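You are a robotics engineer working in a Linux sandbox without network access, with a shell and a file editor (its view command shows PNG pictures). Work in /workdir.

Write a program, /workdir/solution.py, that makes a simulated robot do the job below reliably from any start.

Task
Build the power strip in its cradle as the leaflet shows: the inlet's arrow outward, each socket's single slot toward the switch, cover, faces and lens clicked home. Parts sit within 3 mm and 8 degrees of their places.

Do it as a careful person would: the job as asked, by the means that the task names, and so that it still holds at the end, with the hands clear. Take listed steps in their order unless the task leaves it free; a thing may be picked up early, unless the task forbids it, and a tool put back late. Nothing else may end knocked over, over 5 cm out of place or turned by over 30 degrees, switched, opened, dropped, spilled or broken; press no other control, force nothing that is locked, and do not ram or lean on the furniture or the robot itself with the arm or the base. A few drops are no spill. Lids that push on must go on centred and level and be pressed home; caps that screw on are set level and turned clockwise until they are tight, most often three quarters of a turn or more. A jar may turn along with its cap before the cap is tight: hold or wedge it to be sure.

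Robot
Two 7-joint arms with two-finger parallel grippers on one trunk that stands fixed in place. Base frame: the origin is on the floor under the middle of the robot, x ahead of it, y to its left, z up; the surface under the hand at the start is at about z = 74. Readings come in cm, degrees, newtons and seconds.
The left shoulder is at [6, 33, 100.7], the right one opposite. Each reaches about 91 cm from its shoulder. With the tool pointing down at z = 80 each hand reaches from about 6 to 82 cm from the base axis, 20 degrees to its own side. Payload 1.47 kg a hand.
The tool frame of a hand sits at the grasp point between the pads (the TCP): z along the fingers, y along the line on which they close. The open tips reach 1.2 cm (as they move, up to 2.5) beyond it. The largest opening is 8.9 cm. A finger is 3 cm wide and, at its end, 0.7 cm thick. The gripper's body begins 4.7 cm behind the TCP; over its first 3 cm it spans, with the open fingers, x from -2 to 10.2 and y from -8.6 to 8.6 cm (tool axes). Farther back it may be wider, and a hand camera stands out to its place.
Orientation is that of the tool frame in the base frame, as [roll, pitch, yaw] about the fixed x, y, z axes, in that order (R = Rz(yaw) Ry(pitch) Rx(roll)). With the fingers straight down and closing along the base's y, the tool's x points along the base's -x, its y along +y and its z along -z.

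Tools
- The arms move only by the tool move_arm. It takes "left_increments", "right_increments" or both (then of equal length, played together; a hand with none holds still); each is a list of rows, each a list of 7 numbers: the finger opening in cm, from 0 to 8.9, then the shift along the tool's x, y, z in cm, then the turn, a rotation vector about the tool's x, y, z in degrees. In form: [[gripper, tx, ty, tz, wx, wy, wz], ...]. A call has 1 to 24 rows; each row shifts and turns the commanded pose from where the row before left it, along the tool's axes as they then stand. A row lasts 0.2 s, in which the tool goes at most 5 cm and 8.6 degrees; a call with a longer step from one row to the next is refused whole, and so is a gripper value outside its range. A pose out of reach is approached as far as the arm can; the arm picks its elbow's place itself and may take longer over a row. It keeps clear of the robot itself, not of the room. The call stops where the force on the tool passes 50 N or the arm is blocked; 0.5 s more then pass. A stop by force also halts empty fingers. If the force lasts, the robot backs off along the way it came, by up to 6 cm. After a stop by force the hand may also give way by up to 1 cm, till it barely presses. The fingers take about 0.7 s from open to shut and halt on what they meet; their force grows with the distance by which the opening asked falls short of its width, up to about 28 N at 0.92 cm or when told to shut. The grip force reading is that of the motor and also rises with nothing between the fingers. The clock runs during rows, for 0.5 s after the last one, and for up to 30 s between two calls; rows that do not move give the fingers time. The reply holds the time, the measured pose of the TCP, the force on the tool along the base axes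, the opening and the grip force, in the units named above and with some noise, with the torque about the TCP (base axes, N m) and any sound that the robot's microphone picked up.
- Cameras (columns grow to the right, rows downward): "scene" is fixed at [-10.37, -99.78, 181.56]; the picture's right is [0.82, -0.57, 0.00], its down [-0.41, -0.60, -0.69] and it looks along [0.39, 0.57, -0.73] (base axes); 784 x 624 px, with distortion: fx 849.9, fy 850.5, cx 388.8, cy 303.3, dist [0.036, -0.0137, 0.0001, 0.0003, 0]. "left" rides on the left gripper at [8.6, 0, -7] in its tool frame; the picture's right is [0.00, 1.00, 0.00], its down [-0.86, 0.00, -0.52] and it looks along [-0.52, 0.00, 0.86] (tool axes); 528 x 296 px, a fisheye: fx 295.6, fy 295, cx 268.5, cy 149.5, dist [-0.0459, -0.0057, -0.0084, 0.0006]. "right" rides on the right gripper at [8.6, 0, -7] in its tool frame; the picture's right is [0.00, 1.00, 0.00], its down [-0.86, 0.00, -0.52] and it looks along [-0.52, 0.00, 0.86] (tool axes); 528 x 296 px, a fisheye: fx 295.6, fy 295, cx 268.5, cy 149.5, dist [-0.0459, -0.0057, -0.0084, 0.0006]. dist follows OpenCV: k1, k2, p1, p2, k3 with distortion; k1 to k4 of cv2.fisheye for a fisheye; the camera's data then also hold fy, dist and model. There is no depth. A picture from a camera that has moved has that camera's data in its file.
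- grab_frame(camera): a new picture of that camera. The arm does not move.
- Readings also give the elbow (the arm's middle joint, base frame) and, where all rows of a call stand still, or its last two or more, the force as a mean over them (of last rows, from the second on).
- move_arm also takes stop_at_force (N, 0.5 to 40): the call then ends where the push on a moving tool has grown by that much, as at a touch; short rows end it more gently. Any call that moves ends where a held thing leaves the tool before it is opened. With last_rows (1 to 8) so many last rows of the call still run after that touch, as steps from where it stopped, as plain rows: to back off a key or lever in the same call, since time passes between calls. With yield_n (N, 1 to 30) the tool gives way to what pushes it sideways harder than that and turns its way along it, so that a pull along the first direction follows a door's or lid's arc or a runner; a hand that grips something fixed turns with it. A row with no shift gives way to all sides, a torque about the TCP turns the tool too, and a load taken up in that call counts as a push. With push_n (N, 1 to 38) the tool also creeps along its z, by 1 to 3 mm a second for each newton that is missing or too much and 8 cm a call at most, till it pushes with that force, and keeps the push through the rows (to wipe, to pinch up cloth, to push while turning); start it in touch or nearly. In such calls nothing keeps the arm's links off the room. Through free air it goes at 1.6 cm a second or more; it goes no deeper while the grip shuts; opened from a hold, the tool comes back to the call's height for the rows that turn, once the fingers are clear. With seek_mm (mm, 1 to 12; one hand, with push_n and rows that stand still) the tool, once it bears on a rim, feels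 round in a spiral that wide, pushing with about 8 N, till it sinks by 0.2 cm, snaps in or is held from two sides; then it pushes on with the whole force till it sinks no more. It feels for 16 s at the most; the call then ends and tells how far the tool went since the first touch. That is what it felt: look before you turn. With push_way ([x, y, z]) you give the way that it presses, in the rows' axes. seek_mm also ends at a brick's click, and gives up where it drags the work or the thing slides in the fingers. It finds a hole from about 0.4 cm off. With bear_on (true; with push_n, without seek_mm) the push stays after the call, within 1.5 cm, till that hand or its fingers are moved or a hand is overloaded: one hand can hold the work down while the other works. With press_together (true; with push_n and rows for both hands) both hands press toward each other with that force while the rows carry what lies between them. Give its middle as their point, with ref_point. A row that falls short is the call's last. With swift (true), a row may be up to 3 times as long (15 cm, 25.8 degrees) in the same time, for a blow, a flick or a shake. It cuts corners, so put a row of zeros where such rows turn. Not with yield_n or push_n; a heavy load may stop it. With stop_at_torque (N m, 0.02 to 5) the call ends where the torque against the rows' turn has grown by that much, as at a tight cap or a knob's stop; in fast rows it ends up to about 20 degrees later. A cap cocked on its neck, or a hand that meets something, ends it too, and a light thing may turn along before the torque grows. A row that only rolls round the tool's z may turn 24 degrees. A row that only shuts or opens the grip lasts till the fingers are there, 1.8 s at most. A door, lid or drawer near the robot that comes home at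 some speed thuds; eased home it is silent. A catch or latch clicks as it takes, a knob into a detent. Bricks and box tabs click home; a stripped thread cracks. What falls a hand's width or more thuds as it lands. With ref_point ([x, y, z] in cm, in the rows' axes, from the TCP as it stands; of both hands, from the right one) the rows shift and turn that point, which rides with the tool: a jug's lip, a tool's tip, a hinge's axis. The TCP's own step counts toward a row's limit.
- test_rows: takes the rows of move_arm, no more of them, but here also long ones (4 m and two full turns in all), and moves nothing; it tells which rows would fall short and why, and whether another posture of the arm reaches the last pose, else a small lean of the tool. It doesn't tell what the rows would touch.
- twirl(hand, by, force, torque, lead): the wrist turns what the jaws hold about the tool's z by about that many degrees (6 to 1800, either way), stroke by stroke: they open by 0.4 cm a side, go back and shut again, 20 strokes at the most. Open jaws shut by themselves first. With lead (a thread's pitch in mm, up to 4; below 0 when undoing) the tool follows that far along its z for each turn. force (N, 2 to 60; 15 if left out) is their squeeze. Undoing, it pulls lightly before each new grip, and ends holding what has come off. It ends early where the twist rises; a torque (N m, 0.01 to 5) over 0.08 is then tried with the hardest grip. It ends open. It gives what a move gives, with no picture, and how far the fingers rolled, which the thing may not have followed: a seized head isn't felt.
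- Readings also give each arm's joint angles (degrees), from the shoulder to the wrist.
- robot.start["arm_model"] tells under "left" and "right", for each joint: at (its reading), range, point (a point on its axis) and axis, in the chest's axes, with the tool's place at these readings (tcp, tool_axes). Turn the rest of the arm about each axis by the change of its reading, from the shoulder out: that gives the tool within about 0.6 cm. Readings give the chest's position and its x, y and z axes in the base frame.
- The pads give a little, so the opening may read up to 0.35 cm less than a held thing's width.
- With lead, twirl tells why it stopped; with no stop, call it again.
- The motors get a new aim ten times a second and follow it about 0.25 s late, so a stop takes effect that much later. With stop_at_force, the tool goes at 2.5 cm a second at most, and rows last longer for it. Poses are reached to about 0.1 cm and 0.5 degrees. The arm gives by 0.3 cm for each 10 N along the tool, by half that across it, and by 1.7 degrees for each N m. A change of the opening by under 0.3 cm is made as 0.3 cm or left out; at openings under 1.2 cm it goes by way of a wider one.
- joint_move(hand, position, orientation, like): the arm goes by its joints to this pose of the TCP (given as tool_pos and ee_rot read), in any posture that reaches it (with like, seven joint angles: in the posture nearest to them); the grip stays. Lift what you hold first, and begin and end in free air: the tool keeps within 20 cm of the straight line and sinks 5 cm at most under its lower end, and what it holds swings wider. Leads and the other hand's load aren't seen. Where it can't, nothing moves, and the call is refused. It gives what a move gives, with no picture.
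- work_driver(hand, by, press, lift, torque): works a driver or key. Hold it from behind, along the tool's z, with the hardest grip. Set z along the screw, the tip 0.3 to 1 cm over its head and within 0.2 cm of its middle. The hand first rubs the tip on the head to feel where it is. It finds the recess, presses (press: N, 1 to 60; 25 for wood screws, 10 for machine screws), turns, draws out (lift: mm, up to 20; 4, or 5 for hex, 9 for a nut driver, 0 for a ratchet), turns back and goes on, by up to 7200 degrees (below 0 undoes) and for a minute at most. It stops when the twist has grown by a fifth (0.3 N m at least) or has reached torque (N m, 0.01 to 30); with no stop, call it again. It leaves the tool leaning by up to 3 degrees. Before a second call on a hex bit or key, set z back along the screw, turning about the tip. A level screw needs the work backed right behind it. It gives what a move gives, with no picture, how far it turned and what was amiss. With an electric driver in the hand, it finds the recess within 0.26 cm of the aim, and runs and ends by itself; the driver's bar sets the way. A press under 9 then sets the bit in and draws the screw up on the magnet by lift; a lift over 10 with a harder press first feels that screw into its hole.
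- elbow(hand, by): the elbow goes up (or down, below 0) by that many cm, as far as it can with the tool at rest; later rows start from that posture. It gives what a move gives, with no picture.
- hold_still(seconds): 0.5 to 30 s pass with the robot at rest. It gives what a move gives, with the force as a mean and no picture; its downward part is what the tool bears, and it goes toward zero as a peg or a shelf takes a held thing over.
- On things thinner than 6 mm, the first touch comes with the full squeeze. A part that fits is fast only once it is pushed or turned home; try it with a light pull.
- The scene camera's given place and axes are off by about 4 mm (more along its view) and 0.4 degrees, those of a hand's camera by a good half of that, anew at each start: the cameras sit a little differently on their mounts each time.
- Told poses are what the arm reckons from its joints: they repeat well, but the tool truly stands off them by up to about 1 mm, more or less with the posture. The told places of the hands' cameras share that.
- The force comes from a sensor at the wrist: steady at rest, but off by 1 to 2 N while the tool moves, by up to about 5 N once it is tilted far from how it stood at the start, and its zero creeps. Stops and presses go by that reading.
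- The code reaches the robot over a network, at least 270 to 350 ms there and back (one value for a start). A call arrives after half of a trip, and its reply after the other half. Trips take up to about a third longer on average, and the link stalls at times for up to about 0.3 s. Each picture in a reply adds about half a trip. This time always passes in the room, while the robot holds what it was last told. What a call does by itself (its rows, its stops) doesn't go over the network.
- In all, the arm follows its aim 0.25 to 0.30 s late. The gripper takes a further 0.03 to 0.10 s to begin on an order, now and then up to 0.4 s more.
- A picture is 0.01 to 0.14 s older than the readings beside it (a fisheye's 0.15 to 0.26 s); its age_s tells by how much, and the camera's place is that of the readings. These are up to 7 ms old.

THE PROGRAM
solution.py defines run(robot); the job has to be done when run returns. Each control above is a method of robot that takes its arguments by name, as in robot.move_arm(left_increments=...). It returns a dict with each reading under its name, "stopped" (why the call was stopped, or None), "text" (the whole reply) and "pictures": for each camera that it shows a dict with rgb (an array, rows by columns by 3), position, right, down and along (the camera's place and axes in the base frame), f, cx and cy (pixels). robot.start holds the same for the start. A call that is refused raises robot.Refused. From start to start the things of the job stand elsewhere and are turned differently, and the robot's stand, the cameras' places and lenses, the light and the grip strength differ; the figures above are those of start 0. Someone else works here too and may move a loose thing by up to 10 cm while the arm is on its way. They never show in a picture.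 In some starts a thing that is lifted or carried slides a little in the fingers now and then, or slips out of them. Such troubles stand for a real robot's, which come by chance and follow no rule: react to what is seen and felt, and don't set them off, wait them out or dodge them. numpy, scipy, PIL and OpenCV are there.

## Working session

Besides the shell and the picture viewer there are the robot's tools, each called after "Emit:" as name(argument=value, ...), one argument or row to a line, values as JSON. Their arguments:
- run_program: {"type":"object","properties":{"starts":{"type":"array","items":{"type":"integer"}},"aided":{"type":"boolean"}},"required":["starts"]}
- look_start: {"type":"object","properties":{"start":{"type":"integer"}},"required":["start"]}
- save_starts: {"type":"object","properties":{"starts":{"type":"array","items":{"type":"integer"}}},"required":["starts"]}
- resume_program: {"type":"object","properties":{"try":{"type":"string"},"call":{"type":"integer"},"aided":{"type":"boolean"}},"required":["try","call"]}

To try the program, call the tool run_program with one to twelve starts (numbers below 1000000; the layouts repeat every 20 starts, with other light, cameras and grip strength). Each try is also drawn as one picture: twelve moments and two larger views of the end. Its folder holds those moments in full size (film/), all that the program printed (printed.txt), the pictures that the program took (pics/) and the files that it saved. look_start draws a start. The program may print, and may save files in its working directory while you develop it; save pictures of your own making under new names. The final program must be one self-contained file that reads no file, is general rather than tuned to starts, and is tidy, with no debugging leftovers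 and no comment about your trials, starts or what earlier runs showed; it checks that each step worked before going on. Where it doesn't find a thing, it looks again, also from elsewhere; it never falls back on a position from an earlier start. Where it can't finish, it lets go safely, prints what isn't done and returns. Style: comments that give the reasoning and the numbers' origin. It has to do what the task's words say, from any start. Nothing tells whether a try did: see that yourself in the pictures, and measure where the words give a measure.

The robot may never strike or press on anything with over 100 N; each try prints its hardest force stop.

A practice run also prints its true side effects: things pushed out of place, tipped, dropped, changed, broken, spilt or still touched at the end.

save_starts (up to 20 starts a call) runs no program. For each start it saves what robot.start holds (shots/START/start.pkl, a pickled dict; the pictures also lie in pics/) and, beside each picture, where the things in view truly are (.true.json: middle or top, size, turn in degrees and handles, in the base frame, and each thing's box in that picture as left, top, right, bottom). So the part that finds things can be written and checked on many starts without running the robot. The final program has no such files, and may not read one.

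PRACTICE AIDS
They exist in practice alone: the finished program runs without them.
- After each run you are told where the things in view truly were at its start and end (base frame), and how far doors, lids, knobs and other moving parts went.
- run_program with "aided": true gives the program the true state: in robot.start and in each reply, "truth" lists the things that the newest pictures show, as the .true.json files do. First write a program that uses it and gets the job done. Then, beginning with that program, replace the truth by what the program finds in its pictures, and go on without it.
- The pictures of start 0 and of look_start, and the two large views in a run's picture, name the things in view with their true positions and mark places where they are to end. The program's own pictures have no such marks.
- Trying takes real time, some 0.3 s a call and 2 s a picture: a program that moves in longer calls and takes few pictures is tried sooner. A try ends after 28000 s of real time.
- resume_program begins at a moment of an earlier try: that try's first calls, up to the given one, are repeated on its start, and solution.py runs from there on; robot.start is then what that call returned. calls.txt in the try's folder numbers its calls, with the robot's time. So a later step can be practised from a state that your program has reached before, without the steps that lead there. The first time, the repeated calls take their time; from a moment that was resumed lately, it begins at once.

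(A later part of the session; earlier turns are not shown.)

```bash
cd /workdir && cat src/g_hands.py src/h_plan.py
```

```text
# --------------------------------------------------------------------------------------------------
# Moving the hands about over the table, and taking stock of it
# --------------------------------------------------------------------------------------------------

TOUCH = 6.0  # newtons; the force reading is off by up to 2 while the tool moves
CLEAR = 7.0  # travelling height of the lowest point; the switch in the strip stands 5.5 cm high
DOWN = 31.0  # the lean at which a hand's camera looks straight down


class Hands:
    def __init__(self, robot):
        self.arms = [Arm(robot, "right"), Arm(robot, "left")]
        self.bench = Bench(74.0)  # the task's rough height, until a touch has measured it
        self.working = None  # the arm that is over the table; the other one waits at its side
        self.last_seen = {}  # for each kind of part, where to look first if one goes missing

    def bodies(self, arm, T):
        """The hand and what it holds, as (shape, pose), with the tool at T."""
        load = [(arm.load[0].kind.shape, T @ arm.load[1])] if arm.load else []
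        return [(hand_shape(round(arm.opening if not load else arm.width, 1)), T)] + load

    def raised(self, arm, T, height=CLEAR):
        lowest = min(apply(pose, shape.points)[:, 2].min() for shape, pose in self.bodies(arm, T))
        return shift(z=max(0.0, self.bench.level + height - lowest)) @ T

    def route(self, arm, start, end):
        """A way between two raised poses, or None.

        At either end the hand may move off to one side, and comes upright if it goes far. That gets it
        round the leaflet and the arm's own limits, and keeps a load over bare table rather than over the
        open strip and the other parts.
        """

        def room(T):
            return min(self.bench.room_to_stands(*body) for body in self.bodies(arm, T))

        def exits(T):
            steps = [apply(turn(z=way), (by, 0, 0)) for by in (7, 12, 20, 30) for way in range(0, 360, 45)]
            return [T] + [self.raised(arm, tool_pose(T[:3, 3] + d, heading(T), lean_of(T) * (norm(d) < 15))) for d in steps]

        @functools.lru_cache(None)
        def leg(i, j):
            """The poses from one stop to another, or None if the hand cannot go that way."""
            if i == j:
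                return []
            if not all(arm.kinematics.reaches(stops[k]) for k in (i, j) if k not in (0, last)):
                return None
            path = arm.course(stops[i], stops[j])
            free = all(room(T) > need for T in path) and all(arm.kinematics.reaches(T, 0.3) for T in path[1::2])
            return path if free else None

        @functools.lru_cache(None)
        def cost(i, j):
            line = np.linspace(stops[i][:2, 3], stops[j][:2, 3], 25)
            crowded = np.clip(2 - self.bench.at(spaces, line) / 3, 0, 1).mean()  # within 3 to 6 cm of something
            return (2 + norm(line[-1] - line[0]) * (1 + 4 * crowded * bool(arm.load))) * (i != j)

        need, spaces = min(1.5, room(start) - 0.15, room(end) - 0.15), self.bench.spaces()
        stops = exits(start) + exits(end)
        last = len(stops) // 2
        ways = [((0, i), (i, j), (j, last)) for i in range(last) for j in range(last, 2 * last)]
        for way in sorted(ways, key=lambda way: sum(cost(*pair) for pair in way)):
            if all(leg(*way[k]) is not None for k in (0, 2, 1)):
                return sum((leg(*pair) for pair in way), [])
            if leg.cache_info().currsize > 250:
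                break
        return None

    def travel(self, arm, T):
        """Straight up, then across to over T. One arm at a time works over the table."""
        if self.working not in (None, arm):
            self.park()
        self.working = arm
        start = self.raised(arm, arm.aim)
        if start[2, 3] > arm.aim[2, 3] + 0.3:
            arm.go(between(arm.aim, start, 2.5))
        path = self.route(arm, arm.aim, self.raised(arm, T))
        if path is None:
            raise NoWay(f"there is no free way for the {arm.hand} hand")
        start = arm.aim
        stopped = arm.play(path)
        arm.lift_elbow()
        if stopped:
            arm.go(arm.course(arm.aim, start))
            raise Trouble(f"the {arm.hand} hand was stopped: {stopped}")

    def waiting_pose(self, arm):
        spot = arm.kinematics.shoulder + (27, 17 * arm.side, 0)
        return tool_pose((spot[0], spot[1], self.bench.level + 32), arm.kinematics.azimuth(shift(*spot)) + 180)

    def park(self):
        if self.working:
            self.travel(self.working, self.waiting_pose(self.working))
        self.working = None

    def look_from(self, arm, T):
        self.travel(arm, T)
        if arm.aim[2, 3] > T[2, 3] + 0.5 and arm.sink(T, TOUCH) > 0.4:
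            raise Trouble("the hand met something on its way down to look")
        return arm.look()

    def viewpoint(self, arm, point, distance, around, lean):
        """The tool's pose that has the point in the middle of the picture, or None if it cannot be there.

        around is the hand's heading, counted from where its camera is on the shoulder's side.
        """
        T = tool_pose((0, 0, 0), arm.kinematics.azimuth(shift(*point)) + around, lean)
        T = shift(*(point - apply(T @ arm.mount, (0, 0, distance)))) @ T
        free = self.bench.room(hand_shape(OPEN), T) > 1.5
        return T if free and arm.kinematics.reaches(T) and arm.kinematics.reaches(self.raised(arm, T)) else None

    def survey(self):
        """Pictures straight down from 48 cm, where the fingertips pass over anything up to 35 cm high."""
        views = []
        for arm in self.arms:
            arm.opening = OPEN
            arm.rise(max(0.0, self.bench.level + 38 - arm.pose[2, 3]))
        for arm in sorted(self.arms, key=lambda a: -a.side * a.pose[1, 3]):
            arm.swing(shift(z=6) @ self.waiting_pose(arm))
        for arm in self.arms[::-1]:
            # The fingers hide the near third of a picture, so one covers 32 cm along x and 80 along y.
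            for x, y in ([(x, 27) for x in (27, 47, 67)] if arm.side > 0 else
                         [(x, -42) for x in (27, 47, 67)] + [(x, -10) for x in (67, 47, 27)]):
                point = np.array([x, y, self.bench.level])
                around = 180 - arm.kinematics.azimuth(shift(*point))
                T = self.viewpoint(arm, point, 48, around, DOWN if x > 30 else 15)
                if T is not None:
                    views.append(self.look_from(arm, T))
        self.bench.note_all(views)
        return views

    def look_at(self, point, distance, yaws, leans):
        """A picture with the point in its middle, by the nearer hand if it can; None if neither can."""
        arms = sorted(self.arms, key=lambda a: norm(a.kinematics.shoulder - point) - 15 * (a is self.working))
        for arm, lean, yaw in itertools.product(arms, leans, yaws):
            T = self.viewpoint(arm, point, distance, yaw - arm.kinematics.azimuth(shift(*point)), lean)
            if T is not None:
                arm.opening = OPEN
                with contextlib.suppress(NoWay):
                    return self.look_from(arm, T)
        return None

    def resolve_doubts(self):
        """From one side a toppled part may be a plain box, so it is looked at over all four corners."""
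        for thing in [t for t in self.bench.things if t.might_be]:
            yaws = sorted((heading(thing.pose) + np.array([45, 135, 225, 315])) % 360)
            views = [self.look_at(thing.middle, 16 + 8 * (thing.kind.length > 9), [yaw], (-10, 5, 20)) for yaw in yaws]
            if any(views):
                self.bench.identify(thing, list(filter(None, views)))
            thing.might_be = None

    def search(self, kind, near):
        """Look for one more thing of the kind from 30 cm, in ever wider rings round a place."""
        known, self.bench.upset = len(self.bench.all_of(kind)), kind
        grid = [np.array([x, y]) for x in (32, 50, 68, 82) for y in range(-70, 71, 20)]
        spots = [near[:2] + step for step in ((0, 0), (-8, 0), (8, 0))]
        for spot in spots + sorted(grid, key=lambda spot: norm(spot - near[:2])):
            view = self.look_at(np.append(spot, self.bench.level), 30 + 8 * (kind.length > 9),
                                (180, 150, 210, 120, 240, 60, 300), (DOWN, 0, 55))
            if view:
                self.bench.note(view)
                self.resolve_doubts()
            if len(self.bench.all_of(kind)) > known:
                return
        raise Trouble(f"no {kind.name} was found")

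    def touch_level(self, arm, cradle):
        """The table's height, from a touch of the shut fingertips on the cradle's plate."""
        spot = apply(cradle.pose, (-6, 0, PLATE + tip_reach(0)))
        T = tool_pose(spot, arm.kinematics.azimuth(shift(*spot)) + 180)
        arm.opening = 0.0
        self.travel(arm, T)
        arm.sink(shift(z=1.0) @ T, TOUCH)
        high = arm.sink(T, 3.0, beyond=1.0, step=0.1)
        dbg("level", arm.hand, high, arm.force)  #D
        arm.rise(3.0)
        arm.opening = OPEN
        if abs(high) > 0.8:
            raise Trouble("the cradle's plate was not felt")
        return self.bench.level + high

    def calibrate(self, arm, cradle, views):
        """Find how the camera truly sits on the hand, from the cradle seen from several sides and heights."""
        views = [v for v in views if v.arm is arm]
        for end, rounds in ((-14, (90, 180, 270)), (14, (240, 120))):
            for around in rounds:
                T = self.viewpoint(arm, apply(cradle.pose, (end, 0, PLATE)), 15.5, around, 0)
                if T is not None:
                    with contextlib.suppress(NoWay):
                        views.append(self.look_from(arm, T))

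        def placed(x):
            return cradle.moved([x[6], x[7], 0, 0, 0, x[8]])

        terms = [(v, CRADLE.shape, lambda x, told=v.told: inv(told @ twist(x[:6])) @ placed(x)) for v in views]
        x, fit = fit_edges(terms, [0.3] * 6 + [0.5, 0.5, 1.0])  # the task puts the mounting within 3 mm, 0.3 degrees
        arm.lens, cradle.pose = x[:6], placed(x)
        dbg("calibrated", arm.hand, x, fit, len(views), cradle.pose[:3, 3], heading(cradle.pose))  #D
        for v in views: dbg_view("cal", v, [cradle])  #D

    def take_stock(self):
        """Find everything, then measure the table's height and the cameras, and go over the pictures again."""
        views = self.survey()
        if not self.bench.all_of(CRADLE):
            self.search(CRADLE, np.array([50.0, 0.0]))
        cradle = self.bench.all_of(CRADLE)[0]
        level = self.touch_level(self.arms[0], cradle)
        cradle.pose = shift(z=level - self.bench.level) @ cradle.pose
        for arm in self.arms[::-1]:
            self.calibrate(arm, cradle, views)
        self.bench = Bench(level)
        self.bench.things.append(cradle)
        self.bench.note_all(views)
        dbg_things(self.bench.things)  #D
        return cradle


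# --------------------------------------------------------------------------------------------------
# Choosing a hand and a grasp
# --------------------------------------------------------------------------------------------------

# A way to end a move: with this grasp (the tool's pose in the part's frame) the part can be brought to goal.
Ending = collections.namedtuple("Ending", "cost arm grasp width goal action")
Plan = collections.namedtuple("Plan", Ending._fields + ("thing", "opening"))
RELEASE = 0.7  # how much the fingers open to let go
STEEP = 63.0  # the most that the hand can lean with its tips on the table and its body clear of it
MIDDLE = np.array([45.0, 0.0])  # between the shoulders, where both hands reach well


def grasp_pose(kind, grip, flip, lean):
    """The tool's pose in the part's frame, with the part in the middle of the piece of pad that reaches it."""
    angle, width, height, along = grip
    side, tilt = (1 if lean >= 0 else -1), np.radians(max(abs(lean), 0.01))
    half = min(kind.shape.high[2] - height, 2.5) / 2
    middle = (min(half / np.tan(tilt), 3 / np.cos(tilt) - half * np.tan(tilt)) - half * np.tan(tilt)) / 2
    return (shift(along) @ turn(z=angle + flip) @ shift(side * middle, 0, height) @ turn(y=180 + lean)
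            @ shift(1.5 * side, 0, -tip_reach(width)))


def lowest(shape, pose):
    return apply(pose, np.vstack(shape.solids))[:, 2].min()


class Planner(Hands):
    def __init__(self, robot):
        super().__init__(robot)
        self.tried = []  # the plans begun in the present step

    def shunned(self, alike):
        """The cost of trying yet again what has been tried twice."""
        return 2.0 * max(0, sum(map(alike, self.tried)) - 1)

    def hand_room(self, arm, T, opening, thing=None):
        """The room round the hand at T and on its way down to there; below zero if it cannot be there."""
        if not (arm.kinematics.reaches(T) and arm.kinematics.reaches(shift(z=CLEAR) @ T)):
            return -1.0
        return self.bench.room(hand_shape(round(opening, 1)), T, [thing])

    def free_spots(self, near, kind):
        """Places on bare table, 4 cm apart, the nearest first."""
        spots = Bench.SPOTS[::8, ::8][self.bench.spaces()[::8, ::8] > 3.5 + (kind.length > 9)]
        return np.insert(spots[np.argsort(norm(spots - near[:2], axis=1))], 2, self.bench.level, axis=1)

    def insertions(self, kind, target):
        """The endings that put the part in its place."""
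        found = []
        for lean, arm, (n, grip), flip in itertools.product((0, 8, -8, 16, -16), self.arms, enumerate(kind.grips), (0, 180)):
            grasp = grasp_pose(kind, grip, flip, lean)
            goals = [target @ turn(z=360 * i / kind.turns) for i in range(kind.turns)]
            goals = [g for g in goals if self.hand_room(arm, g @ grasp, grip[1] + RELEASE) > 0.03]
            if goals:
                # The more the camera faces away from the shoulder, the freer the wrist.
                goal = max(goals, key=lambda g: abs(wrap(heading(g @ grasp) - arm.kinematics.azimuth(g))))
                cost = 0.2 * abs(lean) + 0.3 * n * (kind is not LENS) + 0.5 * (arm is not self.working)
                cost += self.shunned(lambda old: old.arm is arm and np.allclose(old.grasp, grasp))
                found.append(Ending(cost, arm, grasp, grip[1], goal, "insert"))
        return found

    def tippings(self, kind):
        """The endings that turn a toppled part by a quarter toward its feet.

        It is taken with the hand leaning back, and set down with the hand leaning steeply forward. The
        pad's lower corner is put 0.25 cm short of the side that comes down, so that it stays off the
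        table. A pad leaning back far would miss a small part, which therefore falls the last 14 degrees.
        """
        found = []
        for arm, (angle, width, height, _) in itertools.product(self.arms, kind.grips):
            length = kind.size[angle // 90 % 2]
            lean = -25 if length > 2.5 else -13
            corner = shift(length / 2 - 0.25, 0, min(height, 0.4) + 3 * np.sin(np.radians(-lean)))
            grasp = turn(z=angle) @ corner @ turn(y=180 + lean) @ shift(1.5, 0, -tip_reach(width))
            for spot, around in itertools.product(self.free_spots(MIDDLE, kind)[:80], (90, 270, 120, 240)):
                goal = tool_pose((0, 0, 0), arm.kinematics.azimuth(shift(*spot)) + around, STEEP) @ inv(grasp)
                goal = shift(*spot - (*apply(goal, kind.middle)[:2], lowest(kind.shape, goal))) @ goal
                if self.hand_room(arm, goal @ grasp, width + RELEASE) > 1.0 and self.bench.clear_for(kind, goal):
                    found.append(Ending(0.0, arm, grasp, width, goal, "tip"))
                    break
        return found

    def taker(self, giver, rail, insertions):
        """How the other hand can take the rail out of the giver's fingers to its place, or None."""
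        for ending in sorted(insertions, key=lambda e: e.cost):
            for pose in (rail, rail @ turn(z=180)):
                T = pose @ ending.grasp
                if (ending.arm is not giver.arm and self.hand_room(ending.arm, T, 2.2) > 1.0
                        and gap(hand_shape(2.2), T, hand_shape(giver.width), giver.goal @ giver.grasp) > 1.0):
                    return Plan(*ending, Thing(RAIL, pose), 2.2)
        return None

    def handovers(self, kind, insertions):
        """The endings for a rail that lies flat: no hand can both get it off the table and stand it up.

        One hand takes it near an end and rolls over till it is on edge, with the wrist out to its own
        side, high enough for the hand's 8.6 cm of half width to clear the strip.
        """
        found = []
        for arm in self.arms:
            grasp = grasp_pose(kind, (0, kind.size[1], 0.1, 7.5 * arm.side), 90 + 90 * arm.side, 0)
            for spot in self.free_spots(MIDDLE, kind)[:40]:
                level = tool_pose(spot + (7.5, 0, 16), 180)
                rolled = [level @ turn(x=-arm.side * a) for a in (0, 40, 80, 90)]
                ending = Ending(0.0, arm, grasp, kind.size[1], rolled[-1] @ inv(grasp), "hand over")
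                if (all(self.hand_room(arm, T, OPEN) > 1.5 for T in rolled[:-1])
                        and self.taker(ending, ending.goal @ kind.lie, insertions)):
                    found.append(ending)
                    break
        return found

    def pick_plan(self, thing, ending):
        """The ending with the way to take the thing up for it, or None."""
        for spare, cost in ((1.8, 0.0), (0.9, 1.0)):
            opening = ending.width + spare
            room = self.hand_room(ending.arm, thing.pose @ ending.grasp, opening, thing)
            if room > 0.1:
                return Plan(ending.cost + cost + 4 * max(0.0, 0.6 - room), *ending[1:], thing, opening)
        return None

    def direct_plan(self, thing, endings, limit=np.inf):
        """The cheapest way to carry the thing straight to one of the endings, or None."""
        best = None
        for ending in sorted(endings, key=lambda e: e.cost):
            plan = ending.cost < limit and self.pick_plan(thing, ending)
            if plan and plan.cost < limit:
                best, limit = plan, plan.cost
        return best

    def any_picks(self, thing):
        """The six easiest ways to take the thing up at all.

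        In a tight place a small one may be taken askew (it then turns between the pads), by one edge of
        the pads, or by its top.
        """
        kind, picks, small = thing.kind, [], thing.kind.length < 9
        ways = [(0.1 * abs(lean) + 0.15 * abs(skew) + 2 * abs(aside) + top, lean, skew, aside, top)
                for lean in (0, 10, -10, 20, -20, 30, -30, 40, 50) for skew in (0, 20, -20, 40, -40)[:1 + 4 * small]
                for aside in (0, 1, -1)[:1 + 2 * (small and abs(lean) < 20)] for top in (0, 1)[:1 + small]]
        for cost, lean, skew, aside, top in sorted(ways):
            for arm, grip, flip in itertools.product(self.arms, kind.grips + kind.spare_grips, (0, 180)):
                angle, width, height, along = grip
                height = kind.size[2] - 0.75 if top else min(height, max(0.25, kind.size[2] - 2.0))
                grasp = grasp_pose(kind, (angle + skew, width, height, along), flip, lean)
                grasp = shift(*apply(turn(z=angle + skew), (aside, 0, 0))) @ grasp
                width = width * np.cos(np.radians(skew)) + kind.size[angle // 90 % 2] * abs(np.sin(np.radians(skew)))
                picks += filter(None, [self.pick_plan(thing, Ending(cost, arm, grasp, width, None, "set down"))])
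            if len(picks) > 3:
                break
        return sorted(picks, key=lambda p: p.cost)[:6]

    def relay_plan(self, thing, endings=None):
        """A way to set the thing down on a free place, or None; one from which it can go on to the endings, if given."""
        kind, picks = thing.kind, self.any_picks(thing)
        for spot in self.free_spots(MIDDLE, kind)[:(120 if endings is None else 40) * bool(picks and endings != [])]:
            for pick, angle in itertools.product(picks, (0, 45, -45, 90, -90, 180)):
                swept = pick.arm.kinematics.azimuth(shift(*spot)) - pick.arm.kinematics.azimuth(thing.pose)
                goal = shift(*spot) @ turn(z=heading(thing.pose) + angle + swept * (kind.length < 9))
                if (self.bench.clear_for(kind, goal, thing)
                        and self.hand_room(pick.arm, goal @ pick.grasp, pick.width + RELEASE, thing) > 0.8):
                    was, thing.pose = thing.pose, goal
                    onward = endings is None or self.direct_plan(thing, endings, min(e.cost for e in endings) + 1.3)
                    thing.pose = was
                    if onward:
                        return pick._replace(goal=goal)
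        return None

    def neighbours(self, thing):
        """The loose parts that leave a finger no room beside the thing, the nearest first."""
        gaps = {t: gap(t.kind.shape, t.pose, thing.kind.shape, thing.pose) for t in self.bench.things
                if t.loose and t.kind.grips and t is not thing}
        return sorted((t for t in gaps if gaps[t] < 2.0), key=gaps.get)

    def plan(self, part, insertions):
        """The next move toward getting one part of this kind into its place. Toppled ones come first."""
        things = self.bench.loose(part)
        kind = next((t.kind for t in things if t.kind is not part), part)
        things = [t for t in things if t.kind is kind]
        endings = insertions if kind is part else self.handovers(kind, insertions) if part is RAIL else self.tippings(kind)
        direct = filter(None, (self.direct_plan(t, endings) for t in things))
        relays = filter(None, itertools.chain((self.relay_plan(t, endings) for t in things),
                                              (self.relay_plan(n) for t in things for n in self.neighbours(t))))
        plan = min(direct, key=lambda p: p.cost + self.shunned(lambda old: norm(old.thing.middle - p.thing.middle) < 2),
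                   default=None) or next(relays, None)
        if plan is None:  # perhaps it was seen wrongly: it will be looked for anew
            self.bench.things = [t for t in self.bench.things if t not in things]
            self.last_seen[part] = things[0].middle
            raise Trouble(f"no hand can get at the {kind.name}")
        self.tried.append(plan)
        return plan
```

```bash
cd /workdir && cat src/i_job.py dev/hook.py
```

```text
# --------------------------------------------------------------------------------------------------
# The job
# --------------------------------------------------------------------------------------------------

# The leaflet's steps: what goes where, in the shell's frame.
STEPS = ([(SHELL, shift())]
         + [(RAIL, shift(RAIL_X, s * RAIL_Y, FLOOR)) for s in SIDES]
         + [(INLET, shift(INLET_X, 0, FLOOR)), (SWITCH, shift(SWITCH_X, 0, FLOOR)), (RESISTOR, shift(LAMP_X, 0, 1.15))]
         + [(BLOCK, shift(x, 0, FLOOR)) for x in SOCKETS[::-1]]
         + [(SHUTTER, shift(x, 0, FLOOR + 1.7)) for x in SOCKETS[::-1]]
         + [(COVER, shift(0, 0, RIM))]
         + [(FACE, shift(x, 0, RIM + LID - 0.7)) for x in SOCKETS]
         + [(LENS, shift(LAMP_X, 0, RIM + LID - 0.66))])
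CLICKS = (COVER, FACE, LENS)
DROP_IN = (SHELL, RESISTOR)  # these have play in their seats; all others are push fits
FIRM = 33.0  # newtons; with the arm's lag the push peaks some 6 N higher, past the 35 N of the tightest fits
TRIES = 8  # for each step
# Where to try a part that misses its seat (tool's x and y). The pads centre it, so a miss is mostly along them.
NUDGES = 0.1 * np.array([(0, 0), (-1, 0), (1, 0), (0, 0), (0, 1), (0, -1), (-2, 0), (2, 0), (-1, 1), (-1, -1), (1, 1), (1, -1)])
SOFTNESS = 0.07  # cm that the arm stays behind its aim for each newton


class Job(Planner):
    def __init__(self, robot):
        super().__init__(robot)
        self.refused = robot.Refused
        self.done = 0  # how many of the leaflet's steps
        self.strip = None  # the shell's frame: where it is to go, then where it is
        self.trims = {}  # for each hand and kind of part, the nudge with which the last one went in

    def look_closely(self, plan):
        """From over the thing. Gives it as now seen, or None if it no longer lies like that."""
        arm, old = plan.arm, plan.thing
        kind = old.kind
        self.last_seen[kind.part] = old.middle
        arm.opening = plan.opening
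        view = self.look_from(arm, self.raised(arm, old.pose @ plan.grasp, CLEAR + 5 * (kind.length > 9)))
        self.bench.note(view, old)
        thing = min(self.bench.loose(kind.part), key=lambda t: norm(t.middle - old.middle), default=None)
        if thing is None or thing.kind is not kind or thing.might_be or norm(thing.middle - old.middle) > 2.5:
            return None
        thing.pose = fit_thing(thing, view, 0.4).pose
        dbg_view("close", view, [thing])  #D
        dbg("close", kind.name, thing.middle, heading(thing.pose), edge_support(view, thing).mean())  #D
        if not shows_lengthwise(view, thing):
            self.bench.things.remove(thing)
            return None
        period = 360 / kind.turns  # of the ways round that look alike, the one it was planned with
        thing.pose = thing.pose @ turn(z=period * round(wrap(heading(old.pose) - heading(thing.pose)) / period))
        return thing if abs(wrap(heading(old.pose) - heading(thing.pose))) < 12 else None

    def grasp(self, plan):
        """Shut the fingers on the thing between them."""
        arm, thing = plan.arm, plan.thing
        least = min(plan.width, thing.kind.size[:2].min()) if plan.action == "set down" else plan.width
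        arm.grip(least - 1.2)
        self.bench.things.remove(thing)
        width = arm.width
        if not least - 0.45 < width < plan.width + 0.25:
            arm.grip(max(plan.opening, width + RELEASE))
            raise Trouble(f"the fingers shut to {width:.1f} cm on the {thing.kind.name}")
        # The pads square the part up and centre it; along them it stays where it stood.
        x = untwist(inv(arm.pose) @ thing.pose @ plan.grasp)
        arm.load = thing, twist([x[0], 0, x[2], 0, x[4], 0]) @ inv(plan.grasp)
        arm.held_width, arm.snapped = min(width, least), False
        dbg("held", arm.width, x)  #D

    def pick(self, plan):
        arm, thing = plan.arm, plan.thing
        T = thing.pose @ plan.grasp
        if norm((arm.aim - T)[:2, 3]) > 1.0 or norm(untwist(inv(arm.aim) @ T)[3:]) > 4:
            self.travel(arm, T)
        if arm.sink(T, TOUCH) > 0.3:
            raise Trouble(f"the fingers met something beside the {thing.kind.name}")
        view = arm.look()
        view.screens += [(hand_shape(round(giver.width, 1)), giver.pose) for giver in self.arms if giver.load]
        seen = fit_thing(thing, view, 0.2)
        dbg_view("bottom", view, [seen])  #D
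        dbg("bottom", seen.middle - thing.middle, heading(seen.pose) - heading(thing.pose), edge_support(view, seen).mean())  #D
        if not shows(view, seen) or norm(seen.middle - thing.middle) > 0.8:
            raise Trouble(f"the {thing.kind.name} is not between the fingers")
        thing.pose = seen.pose
        T = thing.pose @ plan.grasp
        if norm((arm.pose - T)[:3, 3]) > 0.2:
            arm.go([shift(z=0.3) @ T, T])
        if thing.kind.size[2] < 0.6:  # so flat that the fingertips have to be on the table
            arm.sink(T, 3.0, beyond=0.4, step=0.1)
        self.grasp(plan)

    def strip_offset(self, view):
        """How far the strip shows from where it is reckoned to be: the arm's own error, and the shell's play."""
        fixed = [t for t in self.bench.things if not t.loose]
        marks = [t for t in fixed if t.kind is not CRADLE]
        if sum(len(edge_support(view.behind(u for u in fixed if u is not t), t)) for t in marks) < 40:
            marks = fixed
        centre, back = shift(*view.tool[:3, 3]), inv(view.pose)

        def offset(x):
            return centre @ twist([x[0], x[1], 0, 0, 0, x[2]]) @ inv(centre)

        terms = [(view.behind(u for u in fixed if u is not t), t.kind.shape, lambda x, t=t: back @ offset(x) @ t.pose)
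                 for t in marks]
        x, fit = fit_edges(terms, [0.1, 0.1, 0.2])
        dbg("strip", x, fit)  #D
        dbg_terms("strip", view, terms, x)  #D
        return offset(x)

    def sight_load(self, arm, view):
        """Bring up to date where the part is in the fingers. Gives whether it has stayed as it was taken.

        Sizes that are off by a hair make a small part seem nearer or farther, so only what it has moved
        across the line of sight counts.
        """
        thing, held = arm.load
        middle, back = shift(*apply(held, thing.kind.middle) * (0, 0, 1)), inv(view.pose) @ view.tool
        sight = (middle - inv(back))[:3, 3] * (1, 0, 1)
        sight /= norm(sight)

        def moved(x):
            return middle @ twist(x[:6] + x[6] * np.r_[sight, 0, 0, 0]) @ inv(middle) @ held

        small = thing.kind.length < 9
        terms = [(view, thing.kind.shape, lambda x: back @ moved(x))]
        still, fit = fit_edges(terms, [0.06, 0.05, 0.02, 0.2, 0.3, 0.2, 0.15 if small else 0.02], search=False)
        slid, better = fit_edges(terms, [0.3, 0.05, 0.3, 0.2, 3.0, 0.2, 0.02])
        across = np.cross(sight, slid[:3])[1]
        dbg("load", still, fit, slid, better, "across", across)  #D
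        dbg_terms("load", view, terms, slid if better > fit + 0.07 else still)  #D
        if max(fit, better) < 0.3:
            raise Trouble(f"the {thing.kind.name} does not sit right in the fingers")
        stayed = better < fit + 0.07 or (small and abs(across) < 0.08 and abs(slid[4]) < 3)
        arm.load = thing, moved((still if stayed else slid) * (1, 1, 1, 1, 1, 1, 0))
        return stayed

    def sight(self, arm, goal):
        """The tool's pose that brings the part to its goal in the strip.

        One picture shows both the part in the fingers and the strip under it, so most errors cancel.
        """
        view = arm.look()
        self.sight_load(arm, view)
        thing, held = arm.load
        return self.strip_offset(view.behind([Thing(thing.kind, view.tool @ held)])) @ goal @ inv(held)

    def let_go(self, arm):
        arm.load = None
        arm.grip(arm.width + RELEASE)
        arm.rise(4.0)

    def press(self, arm, T, force=FIRM):
        """Push down toward T till the force is reached. Gives how far above T the tool is then."""
        return arm.sink(T, force, beyond=0.5 + force * SOFTNESS, step=0.16)

    def seat(self, arm, T):
        """Set the part down at T, and push it home if it needs that. Gives how far it is still up, 0 if it is in."""
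        kind = arm.load[0].kind
        touched = high = arm.sink(T, TOUCH, beyond=0.8, step=0.3)
        dbg("touch", kind.name, (arm.pose - T)[:3, 3], untwist(arm.pose @ inv(T))[3:], arm.force)  #D
        if kind not in DROP_IN and touched < 1.2:
            T = shift(*(arm.pose - T)[:2, 3]) @ T  # the seat's bevel has led the hand to the middle
            high = self.press(arm, T, FIRM / 2 if kind is RAIL else FIRM)
            dbg("pressed", kind.name, (arm.pose - T)[:3, 3], untwist(arm.pose @ inv(T))[3:], arm.force)  #D
        return high * (not arm.snapped and high > (0.5 if touched - high > 0.2 or kind is RESISTOR else 0.25))

    def inspect(self, arm, thing):
        """The thing in the strip as a picture shows it, and how far its worst corner is from its place."""
        arm.grip(OPEN)
        view = arm.look()
        others = [t for t in self.bench.things if not t.loose]
        there = Thing(thing.kind, self.strip_offset(view.behind([thing])) @ thing.pose)
        view = view.behind(others)
        seen = fit_thing(there, view, 0.06, 0.25)
        if not shows_lengthwise(view, seen):
            seen = fit_thing(there, view, 0.4, 0.4)
        corners = np.vstack(thing.kind.shape.solids)
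        off = norm(apply(seen.pose, corners) - apply(there.pose, corners), axis=1).max()
        dbg("after", untwist(inv(there.pose) @ seen.pose), off, edge_support(view, seen).mean())  #D
        dbg_view("after", view, [seen])  #D
        return (seen, off) if shows_lengthwise(view, seen) else (None, np.inf)

    def press_top(self, arm, thing):
        """Push the part down with the shut fingertips, which stand over it. Gives how far it is still up."""
        arm.grip(0.0)
        top = thing.pose[2, 3] + thing.kind.shape.high[2]
        T = shift(z=top - lowest(hand_shape(0.0), arm.aim)) @ arm.aim
        high = arm.sink(T, TOUCH, beyond=0.5, step=0.3)
        if high < 1.0:
            high = self.press(arm, T)
        dbg("press_top", high, arm.snapped)  #D
        arm.rise(3.0)
        return high

    def insert(self, plan):
        arm, kind = plan.arm, plan.thing.kind
        hover = shift(z=2.0 + (kind is COVER))
        T = plan.goal @ inv(arm.load[1])
        self.travel(arm, T)
        if arm.sink(hover @ T, TOUCH) > 0.4:
            raise Trouble(f"the {kind.name} met something over its place")
        trim = self.trims.get((arm.hand, kind.name), np.zeros(2))
        for nudge in trim + NUDGES:
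            T = self.sight(arm, plan.goal) @ shift(*nudge)
            if not self.seat(arm, T):
                self.trims[arm.hand, kind.name] = np.clip(nudge, -0.1, 0.1)
                break
            arm.go(between(arm.aim, hover @ T, 1.0))
        else:
            raise Trouble(f"the {kind.name} does not go into its place")
        self.let_go(arm)
        self.confirm(arm, Thing(kind, plan.goal))

    def confirm(self, arm, thing):
        """Check the part that the hand has just let go in its place, and press it again if in doubt."""
        kind = thing.kind
        seen, off = self.inspect(arm, thing)
        good = off < 0.35 and (arm.snapped or kind not in CLICKS)
        if not good and kind not in DROP_IN + (SWITCH,):  # a push on the switch's top would work its rocker
            good = abs(self.press_top(arm, thing)) < 0.25
        if not good:
            self.bench.things += [seen] * bool(seen)
            raise Trouble(f"the {kind.name} is not home")
        if kind is SHELL:
            thing.pose = self.strip = thing.pose @ twist(untwist(inv(thing.pose) @ seen.pose) * (1, 1, 0, 0, 0, 1))
        thing.loose = False
        self.bench.things.append(thing)

    def set_down(self, arm, goal):
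        """Lower what the hand holds till it touches the table, and let go."""
        kind = arm.load[0].kind
        T = goal @ inv(arm.load[1])
        self.travel(arm, T)
        high = arm.sink(T, TOUCH, beyond=1.5)
        dbg("set down", kind.name, high, arm.force)  #D
        dbg_view("setdown", arm.look(), [])  #D
        self.let_go(arm)
        self.last_seen[kind.part] = goal[:3, 3]

    def put_aside(self, arm):
        """Set what the hand holds on the nearest free place, with the hand turned as it is."""
        thing, held = arm.load
        for spot, angle in itertools.product(self.free_spots(arm.pose[:2, 3], thing.kind)[:150], (0, 45, -45, 90, -90)):
            goal = turn(z=angle) @ arm.pose @ held
            goal = shift(*spot - (*apply(goal, thing.kind.middle)[:2], lowest(thing.kind.shape, goal))) @ goal
            if self.bench.clear_for(thing.kind, goal) and self.hand_room(arm, goal @ inv(held), arm.width + RELEASE) > 1:
                return self.set_down(arm, goal)
        raise Trouble(f"there is no room to put the {thing.kind.name} down")

    def hand_over(self, plan, insertions):
        """Roll the flat rail on edge in the air and pass it to the other hand. Gives that hand's plan."""
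        giver = plan.arm
        rolled = plan.goal @ plan.grasp
        level = rolled @ turn(x=90 * giver.side)
        onward = self.taker(plan, plan.goal @ plan.thing.kind.lie, insertions)
        self.travel(giver, level)
        try:
            giver.go(between(giver.aim, rolled))
            onward.thing.pose = giver.pose @ giver.load[1] @ inv(plan.goal) @ onward.thing.pose
            self.working, onward.arm.opening = onward.arm, onward.opening
            self.travel(onward.arm, shift(z=CLEAR) @ onward.thing.pose @ onward.grasp)
            self.bench.things.append(onward.thing)
            self.pick(onward)
            giver.load = None
            giver.grip(giver.width + 1.5)
        finally:
            self.bench.things = [t for t in self.bench.things if t is not onward.thing]
            if onward.arm.load:  # draw the open fingers off the rail, till there is room to roll back
                away = shift(*-15 * rolled[:3, 2])
                giver.go(between(giver.aim, away @ rolled) + between(away @ rolled, away @ level))
                self.working = giver
                self.park()
                self.working = onward.arm
            else:
                if self.working is onward.arm:
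                    self.park()
                self.working = giver
                giver.go(between(giver.aim, level))
        return onward

    def fit_part(self, part, place):
        """One step of the leaflet, from wherever an earlier attempt has left off."""
        if self.working and self.working.load:
            self.put_aside(self.working)
        insertions = self.insertions(part, self.strip @ place)
        for _ in range(12):
            self.resolve_doubts()
            if len(self.bench.all_of(part)) < part.count:
                self.search(part, self.last_seen.get(part, self.strip[:3, 3]))
                continue
            plan = self.plan(part, insertions)
            dbg("PLAN", plan.thing.kind.name, plan.action, plan.arm.hand, plan.thing.middle, "yaw", heading(plan.thing.pose @ plan.grasp), "lean", lean_of(plan.grasp), plan.width, plan.opening, plan.goal[:3, 3])  #D
            thing = self.look_closely(plan)
            plan = thing and self.pick_plan(thing, Ending(*plan[:6]))
            if not plan:
                continue
            self.pick(plan)
            if plan.action in ("insert", "hand over"):
                return self.insert(plan if plan.action == "insert" else self.hand_over(plan, insertions))
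            self.set_down(plan.arm, plan.goal)
            if plan.action == "set down":
                self.bench.things.append(Thing(thing.kind, plan.goal, thing.seen_from))
        raise Trouble(f"the {part.name} could not be fitted")

    def attempt(self, action, *arguments):
        """Try again after a setback, up to TRIES times in all."""
        for left in range(TRIES)[::-1]:
            try:
                return action(*arguments)
            except (Trouble, self.refused) as trouble:
                dbg("TROUBLE", trouble)  #D
                if self.working: dbg_view("trouble", self.working.look(), [])  #D
                if not left:
                    raise Trouble(trouble) from None
                print(f"Trying again: {trouble}")
                if isinstance(trouble, Slip):
                    self.last_seen[trouble.part] = trouble.where
        return None

    def build(self):
        if self.strip is None:  #D
            self.strip = self.attempt(self.take_stock).pose @ shift(z=PLATE)  #D
        #F self.strip = self.attempt(self.take_stock).pose @ shift(z=PLATE)
        while self.done < len(STEPS):
            dbg_state(self)  #D
            if self.done >= DEV_STEPS: return  #D
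            self.bench.upset, self.tried = None, []
            self.attempt(self.fit_part, *STEPS[self.done])
            self.done += 1

    def withdraw(self):
        if self.working and self.working.load:
            self.put_aside(self.working)
        self.park()


def run(robot):
    job = Job(robot)
    for action in (job.build, lambda: job.attempt(job.withdraw)):
        try:
            action()
        except Trouble as trouble:
            print(f"Stopped: {trouble}")
    left = collections.Counter(kind.name for kind, _ in STEPS[job.done:])
    print("Not done: " + ", ".join(f"{name} ({n})" for name, n in left.items()) if left else "The strip is built.")


import pickle, time, traceback
np.set_printoptions(precision=2, suppress=True, linewidth=220)
DEV = dict(n=0, t0=time.time(), calls=0, robot=None, log=[])
_print = print
def print(*a, flush=True):
    with open('log.txt', 'a') as f: _print(*a, file=f)
def dbg(*a):
    print('[%d]' % DEV['calls'], *[round(float(x), 2) if isinstance(x, (float, np.floating)) else x for x in a], flush=True)
def dbg_move(arm, rows, options):
    off = np.r_[(arm.pose - arm.aim)[:3, 3], untwist(arm.pose @ inv(arm.aim))[3:]]
    extra = {k: v for k, v in arm.reply.items() if not k.startswith(('left', 'right', 'chest', 'stopped in')) and k not in ('truth', 'text', 'time_s', 'stopped', 'pictures')}
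    print('    .%d' % DEV['calls'], arm.hand[0], len(rows), options or '', arm.pose[:3, 3], 'off', off, 'F', arm.force, 'w', arm.width, 'J', arm.joints[[2, 3, 6]].round(), (arm.reply['stopped'] or '').replace('the force on the tool changed by as much as was asked; the commanded pose now lies on the row\'s line, as far along as the tool got','F'), extra or '', flush=True)
def _draw(view, sets, tag, labels=()):
    k = 2
    im = cv2.resize((255 * (view.rgb / 255.) ** .7).astype(np.uint8), None, fx=k, fy=k, interpolation=cv2.INTER_CUBIC)
    for n, uv in enumerate(sets):
        for u in uv: cv2.circle(im, tuple(int(round(a * 16)) for a in (u + .5) * k - .5), 7, (255, 0, 255) if n == 0 or labels else (0, 255, 0), -1, cv2.LINE_AA, 4)
        if labels and len(uv): cv2.putText(im, labels[n], tuple(int(a) for a in uv.min(0) * k), 0, .45, (255, 255, 0), 1)
    cv2.imwrite('v%03d_%s.jpg' % (DEV['calls'], tag), im[..., ::-1], [cv2.IMWRITE_JPEG_QUALITY, 88])
def kind_id(k): return k.name if k.part is k else '%s %d' % (k.name, k.part.toppled.index(k))
ALL_KINDS = {kind_id(k): k for p in list(globals().values()) if isinstance(p, Kind) for k in [p] + p.toppled}
def _keep(tag, view, things, **more):
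    d = {k: v for k, v in view.data.items() if k != 'rgb'}
    d['png'] = cv2.imencode('.png', view.rgb)[1]
    rec = dict(tag=tag, call=DEV['calls'], pic=d, hand=view.arm.hand, lens=view.arm.lens.copy(), mount=view.arm.mount, width=view.arm.width,
               things=[(kind_id(t.kind), t.pose.copy(), t.loose, t.seen_from) for t in things], truth=DEV.get('truth'), expect=DEV.get('expect'), **more)
    with open('log.pkl', 'ab') as f: pickle.dump(rec, f)
def dbg_view(tag, view, things):
    _draw(view, [seen_edges(view, t.kind.shape, inv(view.pose) @ t.pose)[2] for t in things], tag, [t.kind.name.split()[-1][:5] + kind_id(t.kind)[-1] * (t.kind.part is not t.kind) for t in things])
    _keep(tag, view, things)
def dbg_terms(tag, view, terms, x):
    _draw(view, [seen_edges(v, s, p(x))[2] for v, s, p in terms], tag)
    job = DEV['job']
    _keep(tag, view, job.bench.things, load=view.arm.load and (kind_id(view.arm.load[0].kind), view.arm.load[1]))
def dbg_find(*a): pass
def dbg_tries(tries, views):
    if len(views) > 1: dbg('IDENTIFY', len(views), ['%s %.0f: %.0f' % (kind_id(t.kind), heading(t.pose), s) for s, t in sorted(tries, key=lambda p: -p[0])[:3]])
def dbg_things(things):
    for t in things: dbg('  thing', t.kind.name, t.middle, heading(t.pose), t.seen_from, t.loose)
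class _Robot:
    def __init__(s, r): s._r = r; s.start = r.start; s.Refused = r.Refused
    def __getattr__(s, n):
        f = getattr(s._r, n)
        def g(**k):
            DEV['calls'] += 1
            r = f(**k)
            if 'truth' in r and n == 'grab_frame': DEV['truth'] = r['truth']
            return r
        return g
import io, base64
class _P(pickle.Pickler):
    def persistent_id(s, o):
        if isinstance(o, _Robot): return 'robot'
        if isinstance(o, Kind): return 'kind:' + kind_id(o)
        if o is DEV['robot'].Refused: return 'refused'
        if isinstance(o, type) and o.__module__ == Job.__module__: return 'cls:' + o.__name__
class _U(pickle.Unpickler):
    def persistent_load(s, i):
        if i == 'robot': return DEV['robot']
        if i[:4] == 'cls:': return globals()[i[4:]]
        if i == 'refused': return DEV['robot'].Refused
        return ALL_KINDS[i[5:]]
def dbg_state(job):
    with open('state%04d.pkl' % DEV['calls'], 'wb') as f: _P(f).dump(job.__dict__)
    dbg('STATE step', job.done, 'time', max(a.reply['time_s'] for a in job.arms))
RESUME = None
_run = run
_init = Job.__init__
def _init2(self, robot):
    DEV['job'] = self; DEV['robot'] = robot
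    if RESUME:
        import zlib
        self.__dict__.update(_U(io.BytesIO(zlib.decompress(base64.b64decode(RESUME[1])))).load()); DEV['calls'] = RESUME[0]
    else: _init(self, robot)
Job.__init__ = _init2
def run(robot):
    try: _run(_Robot(robot))
    except Exception: print(traceback.format_exc())
    _print('real', round(time.time() - DEV['t0']), 'cpu', round(time.process_time()), 'steps', DEV['job'].done, [l.strip()[:70] for l in open('log.txt') if 'TROUBLE' in l or 'Not done' in l or 'Error' in l][:8])

# ---- test of righting: lay parts over on purpose before their step
DEV_TOPPLE = ()
_fit = Job.fit_part
def _lay(job, thing, angle):
    k = copy.copy(thing.kind); k.grips = [(angle, k.size[1 - angle // 90 % 2], max(.25, k.size[2] - 2), 0)]
    E = job.tippings(k)
    for _ in range(4):
        p = job.direct_plan(thing, E) or job.relay_plan(thing, E)
        thing = job.look_closely(p); p = job.pick_plan(thing, Ending(*p[:6]))
        job.pick(p); job.set_down(p.arm, p.goal)
        if p.action == 'tip': return p.goal
        thing = Thing(thing.kind, p.goal); job.bench.things.append(thing)
def _verdict(job, part):
    if DEV.get('expect') is not None:
        E = DEV['expect']; t = min(job.bench.loose(part), key=lambda t: norm(t.middle - E[:3, 3])); P = t.pose @ t.kind.lie
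        err = min(norm(untwist(inv(P) @ E @ turn(z=360 * i / part.turns))[3:]) for i in range(part.turns))
        dbg('VERDICT', part.name, kind_id(t.kind), 'RIGHT' if err < 35 else 'WRONG', round(err), [(u['centre'], u['yaw'], u['tilt']) for u in DEV.get('truth') or [] if norm(np.array(u['centre']) - t.middle) < 1.5])
_set = Job.set_down
def _set2(job, arm, goal):
    DEV['expect'] = goal @ arm.load[0].kind.lie; _set(job, arm, goal)
Job.set_down = _set2
def _drop_rail(job, n):
    p = job.plan(RAIL, job.insertions(RAIL, job.strip @ STEPS[1][1])); thing = job.look_closely(p); p = job.pick_plan(thing, Ending(*p[:6])); job.pick(p); arm = p.arm
    for spot in job.free_spots(np.array([42., -20.]), RAIL):
        goal = shift(*spot) @ turn(z=heading(thing.pose) + n % 5 * 20)
        if job.bench.clear_for(RAIL, goal) and job.hand_room(arm, goal @ p.grasp, 5) > 1: break
    job.travel(arm, goal @ p.grasp); arm.go(between(arm.aim, shift(z=3) @ goal @ p.grasp @ turn(x=15 * (n % 2 * 2 - 1)))); arm.load = None; arm.grip(5); arm.go(between(arm.aim, shift(z=7) @ goal @ p.grasp)); job.last_seen[RAIL] = goal[:3, 3]
def _stock(job, part):
    job.resolve_doubts()
    while len(job.bench.all_of(part)) < part.count: job.search(part, job.last_seen[part])
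    _verdict(job, part)
def _fit2(job, part, place):
    n = DEV.setdefault('seed', int(abs(job.strip[0, 3]) * 100)) + job.done
    if job.done in DEV_TOPPLE and (part.toppled) and DEV.get('toppled') != job.done:
        DEV['toppled'] = job.done
        try:
            if part is RAIL: _drop_rail(job, n)
            else:
                things = sorted(job.bench.loose(part), key=lambda t: -norm(t.middle[:2] - MIDDLE)); _lay(job, things[0], n % 4 * 90 * (part is not LENS)); _stock(job, part)
                t = [t for t in job.bench.loose(part) if t.kind is not part]
                if t and (n % 3 == 2 or part in (FACE, LENS) and n % 2) and part is not SWITCH: _lay(job, t[0], 180); _stock(job, part)
                for _ in range(8):
                    if all(t.kind is part for t in job.bench.loose(part)): break
                    p = job.plan(part, []); dbg('PLAN', kind_id(p.thing.kind), p.action, p.arm.hand, p.thing.middle); t = job.look_closely(p); p = t and job.pick_plan(t, Ending(*p[:6]))
                    if p:
                        job.pick(p); job.set_down(p.arm, p.goal)
                        if p.action == 'set down': job.bench.things.append(Thing(t.kind, p.goal))
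                    _stock(job, part)
        except Exception:
            print('DEV', traceback.format_exc())
            if job.working.load: job.put_aside(job.working)
    DEV['expect'] = None
    if DEV_NOFIT and job.done > 2: return
    return _fit(job, part, place)
DEV_NOFIT = False
Job.fit_part = _fit2
```

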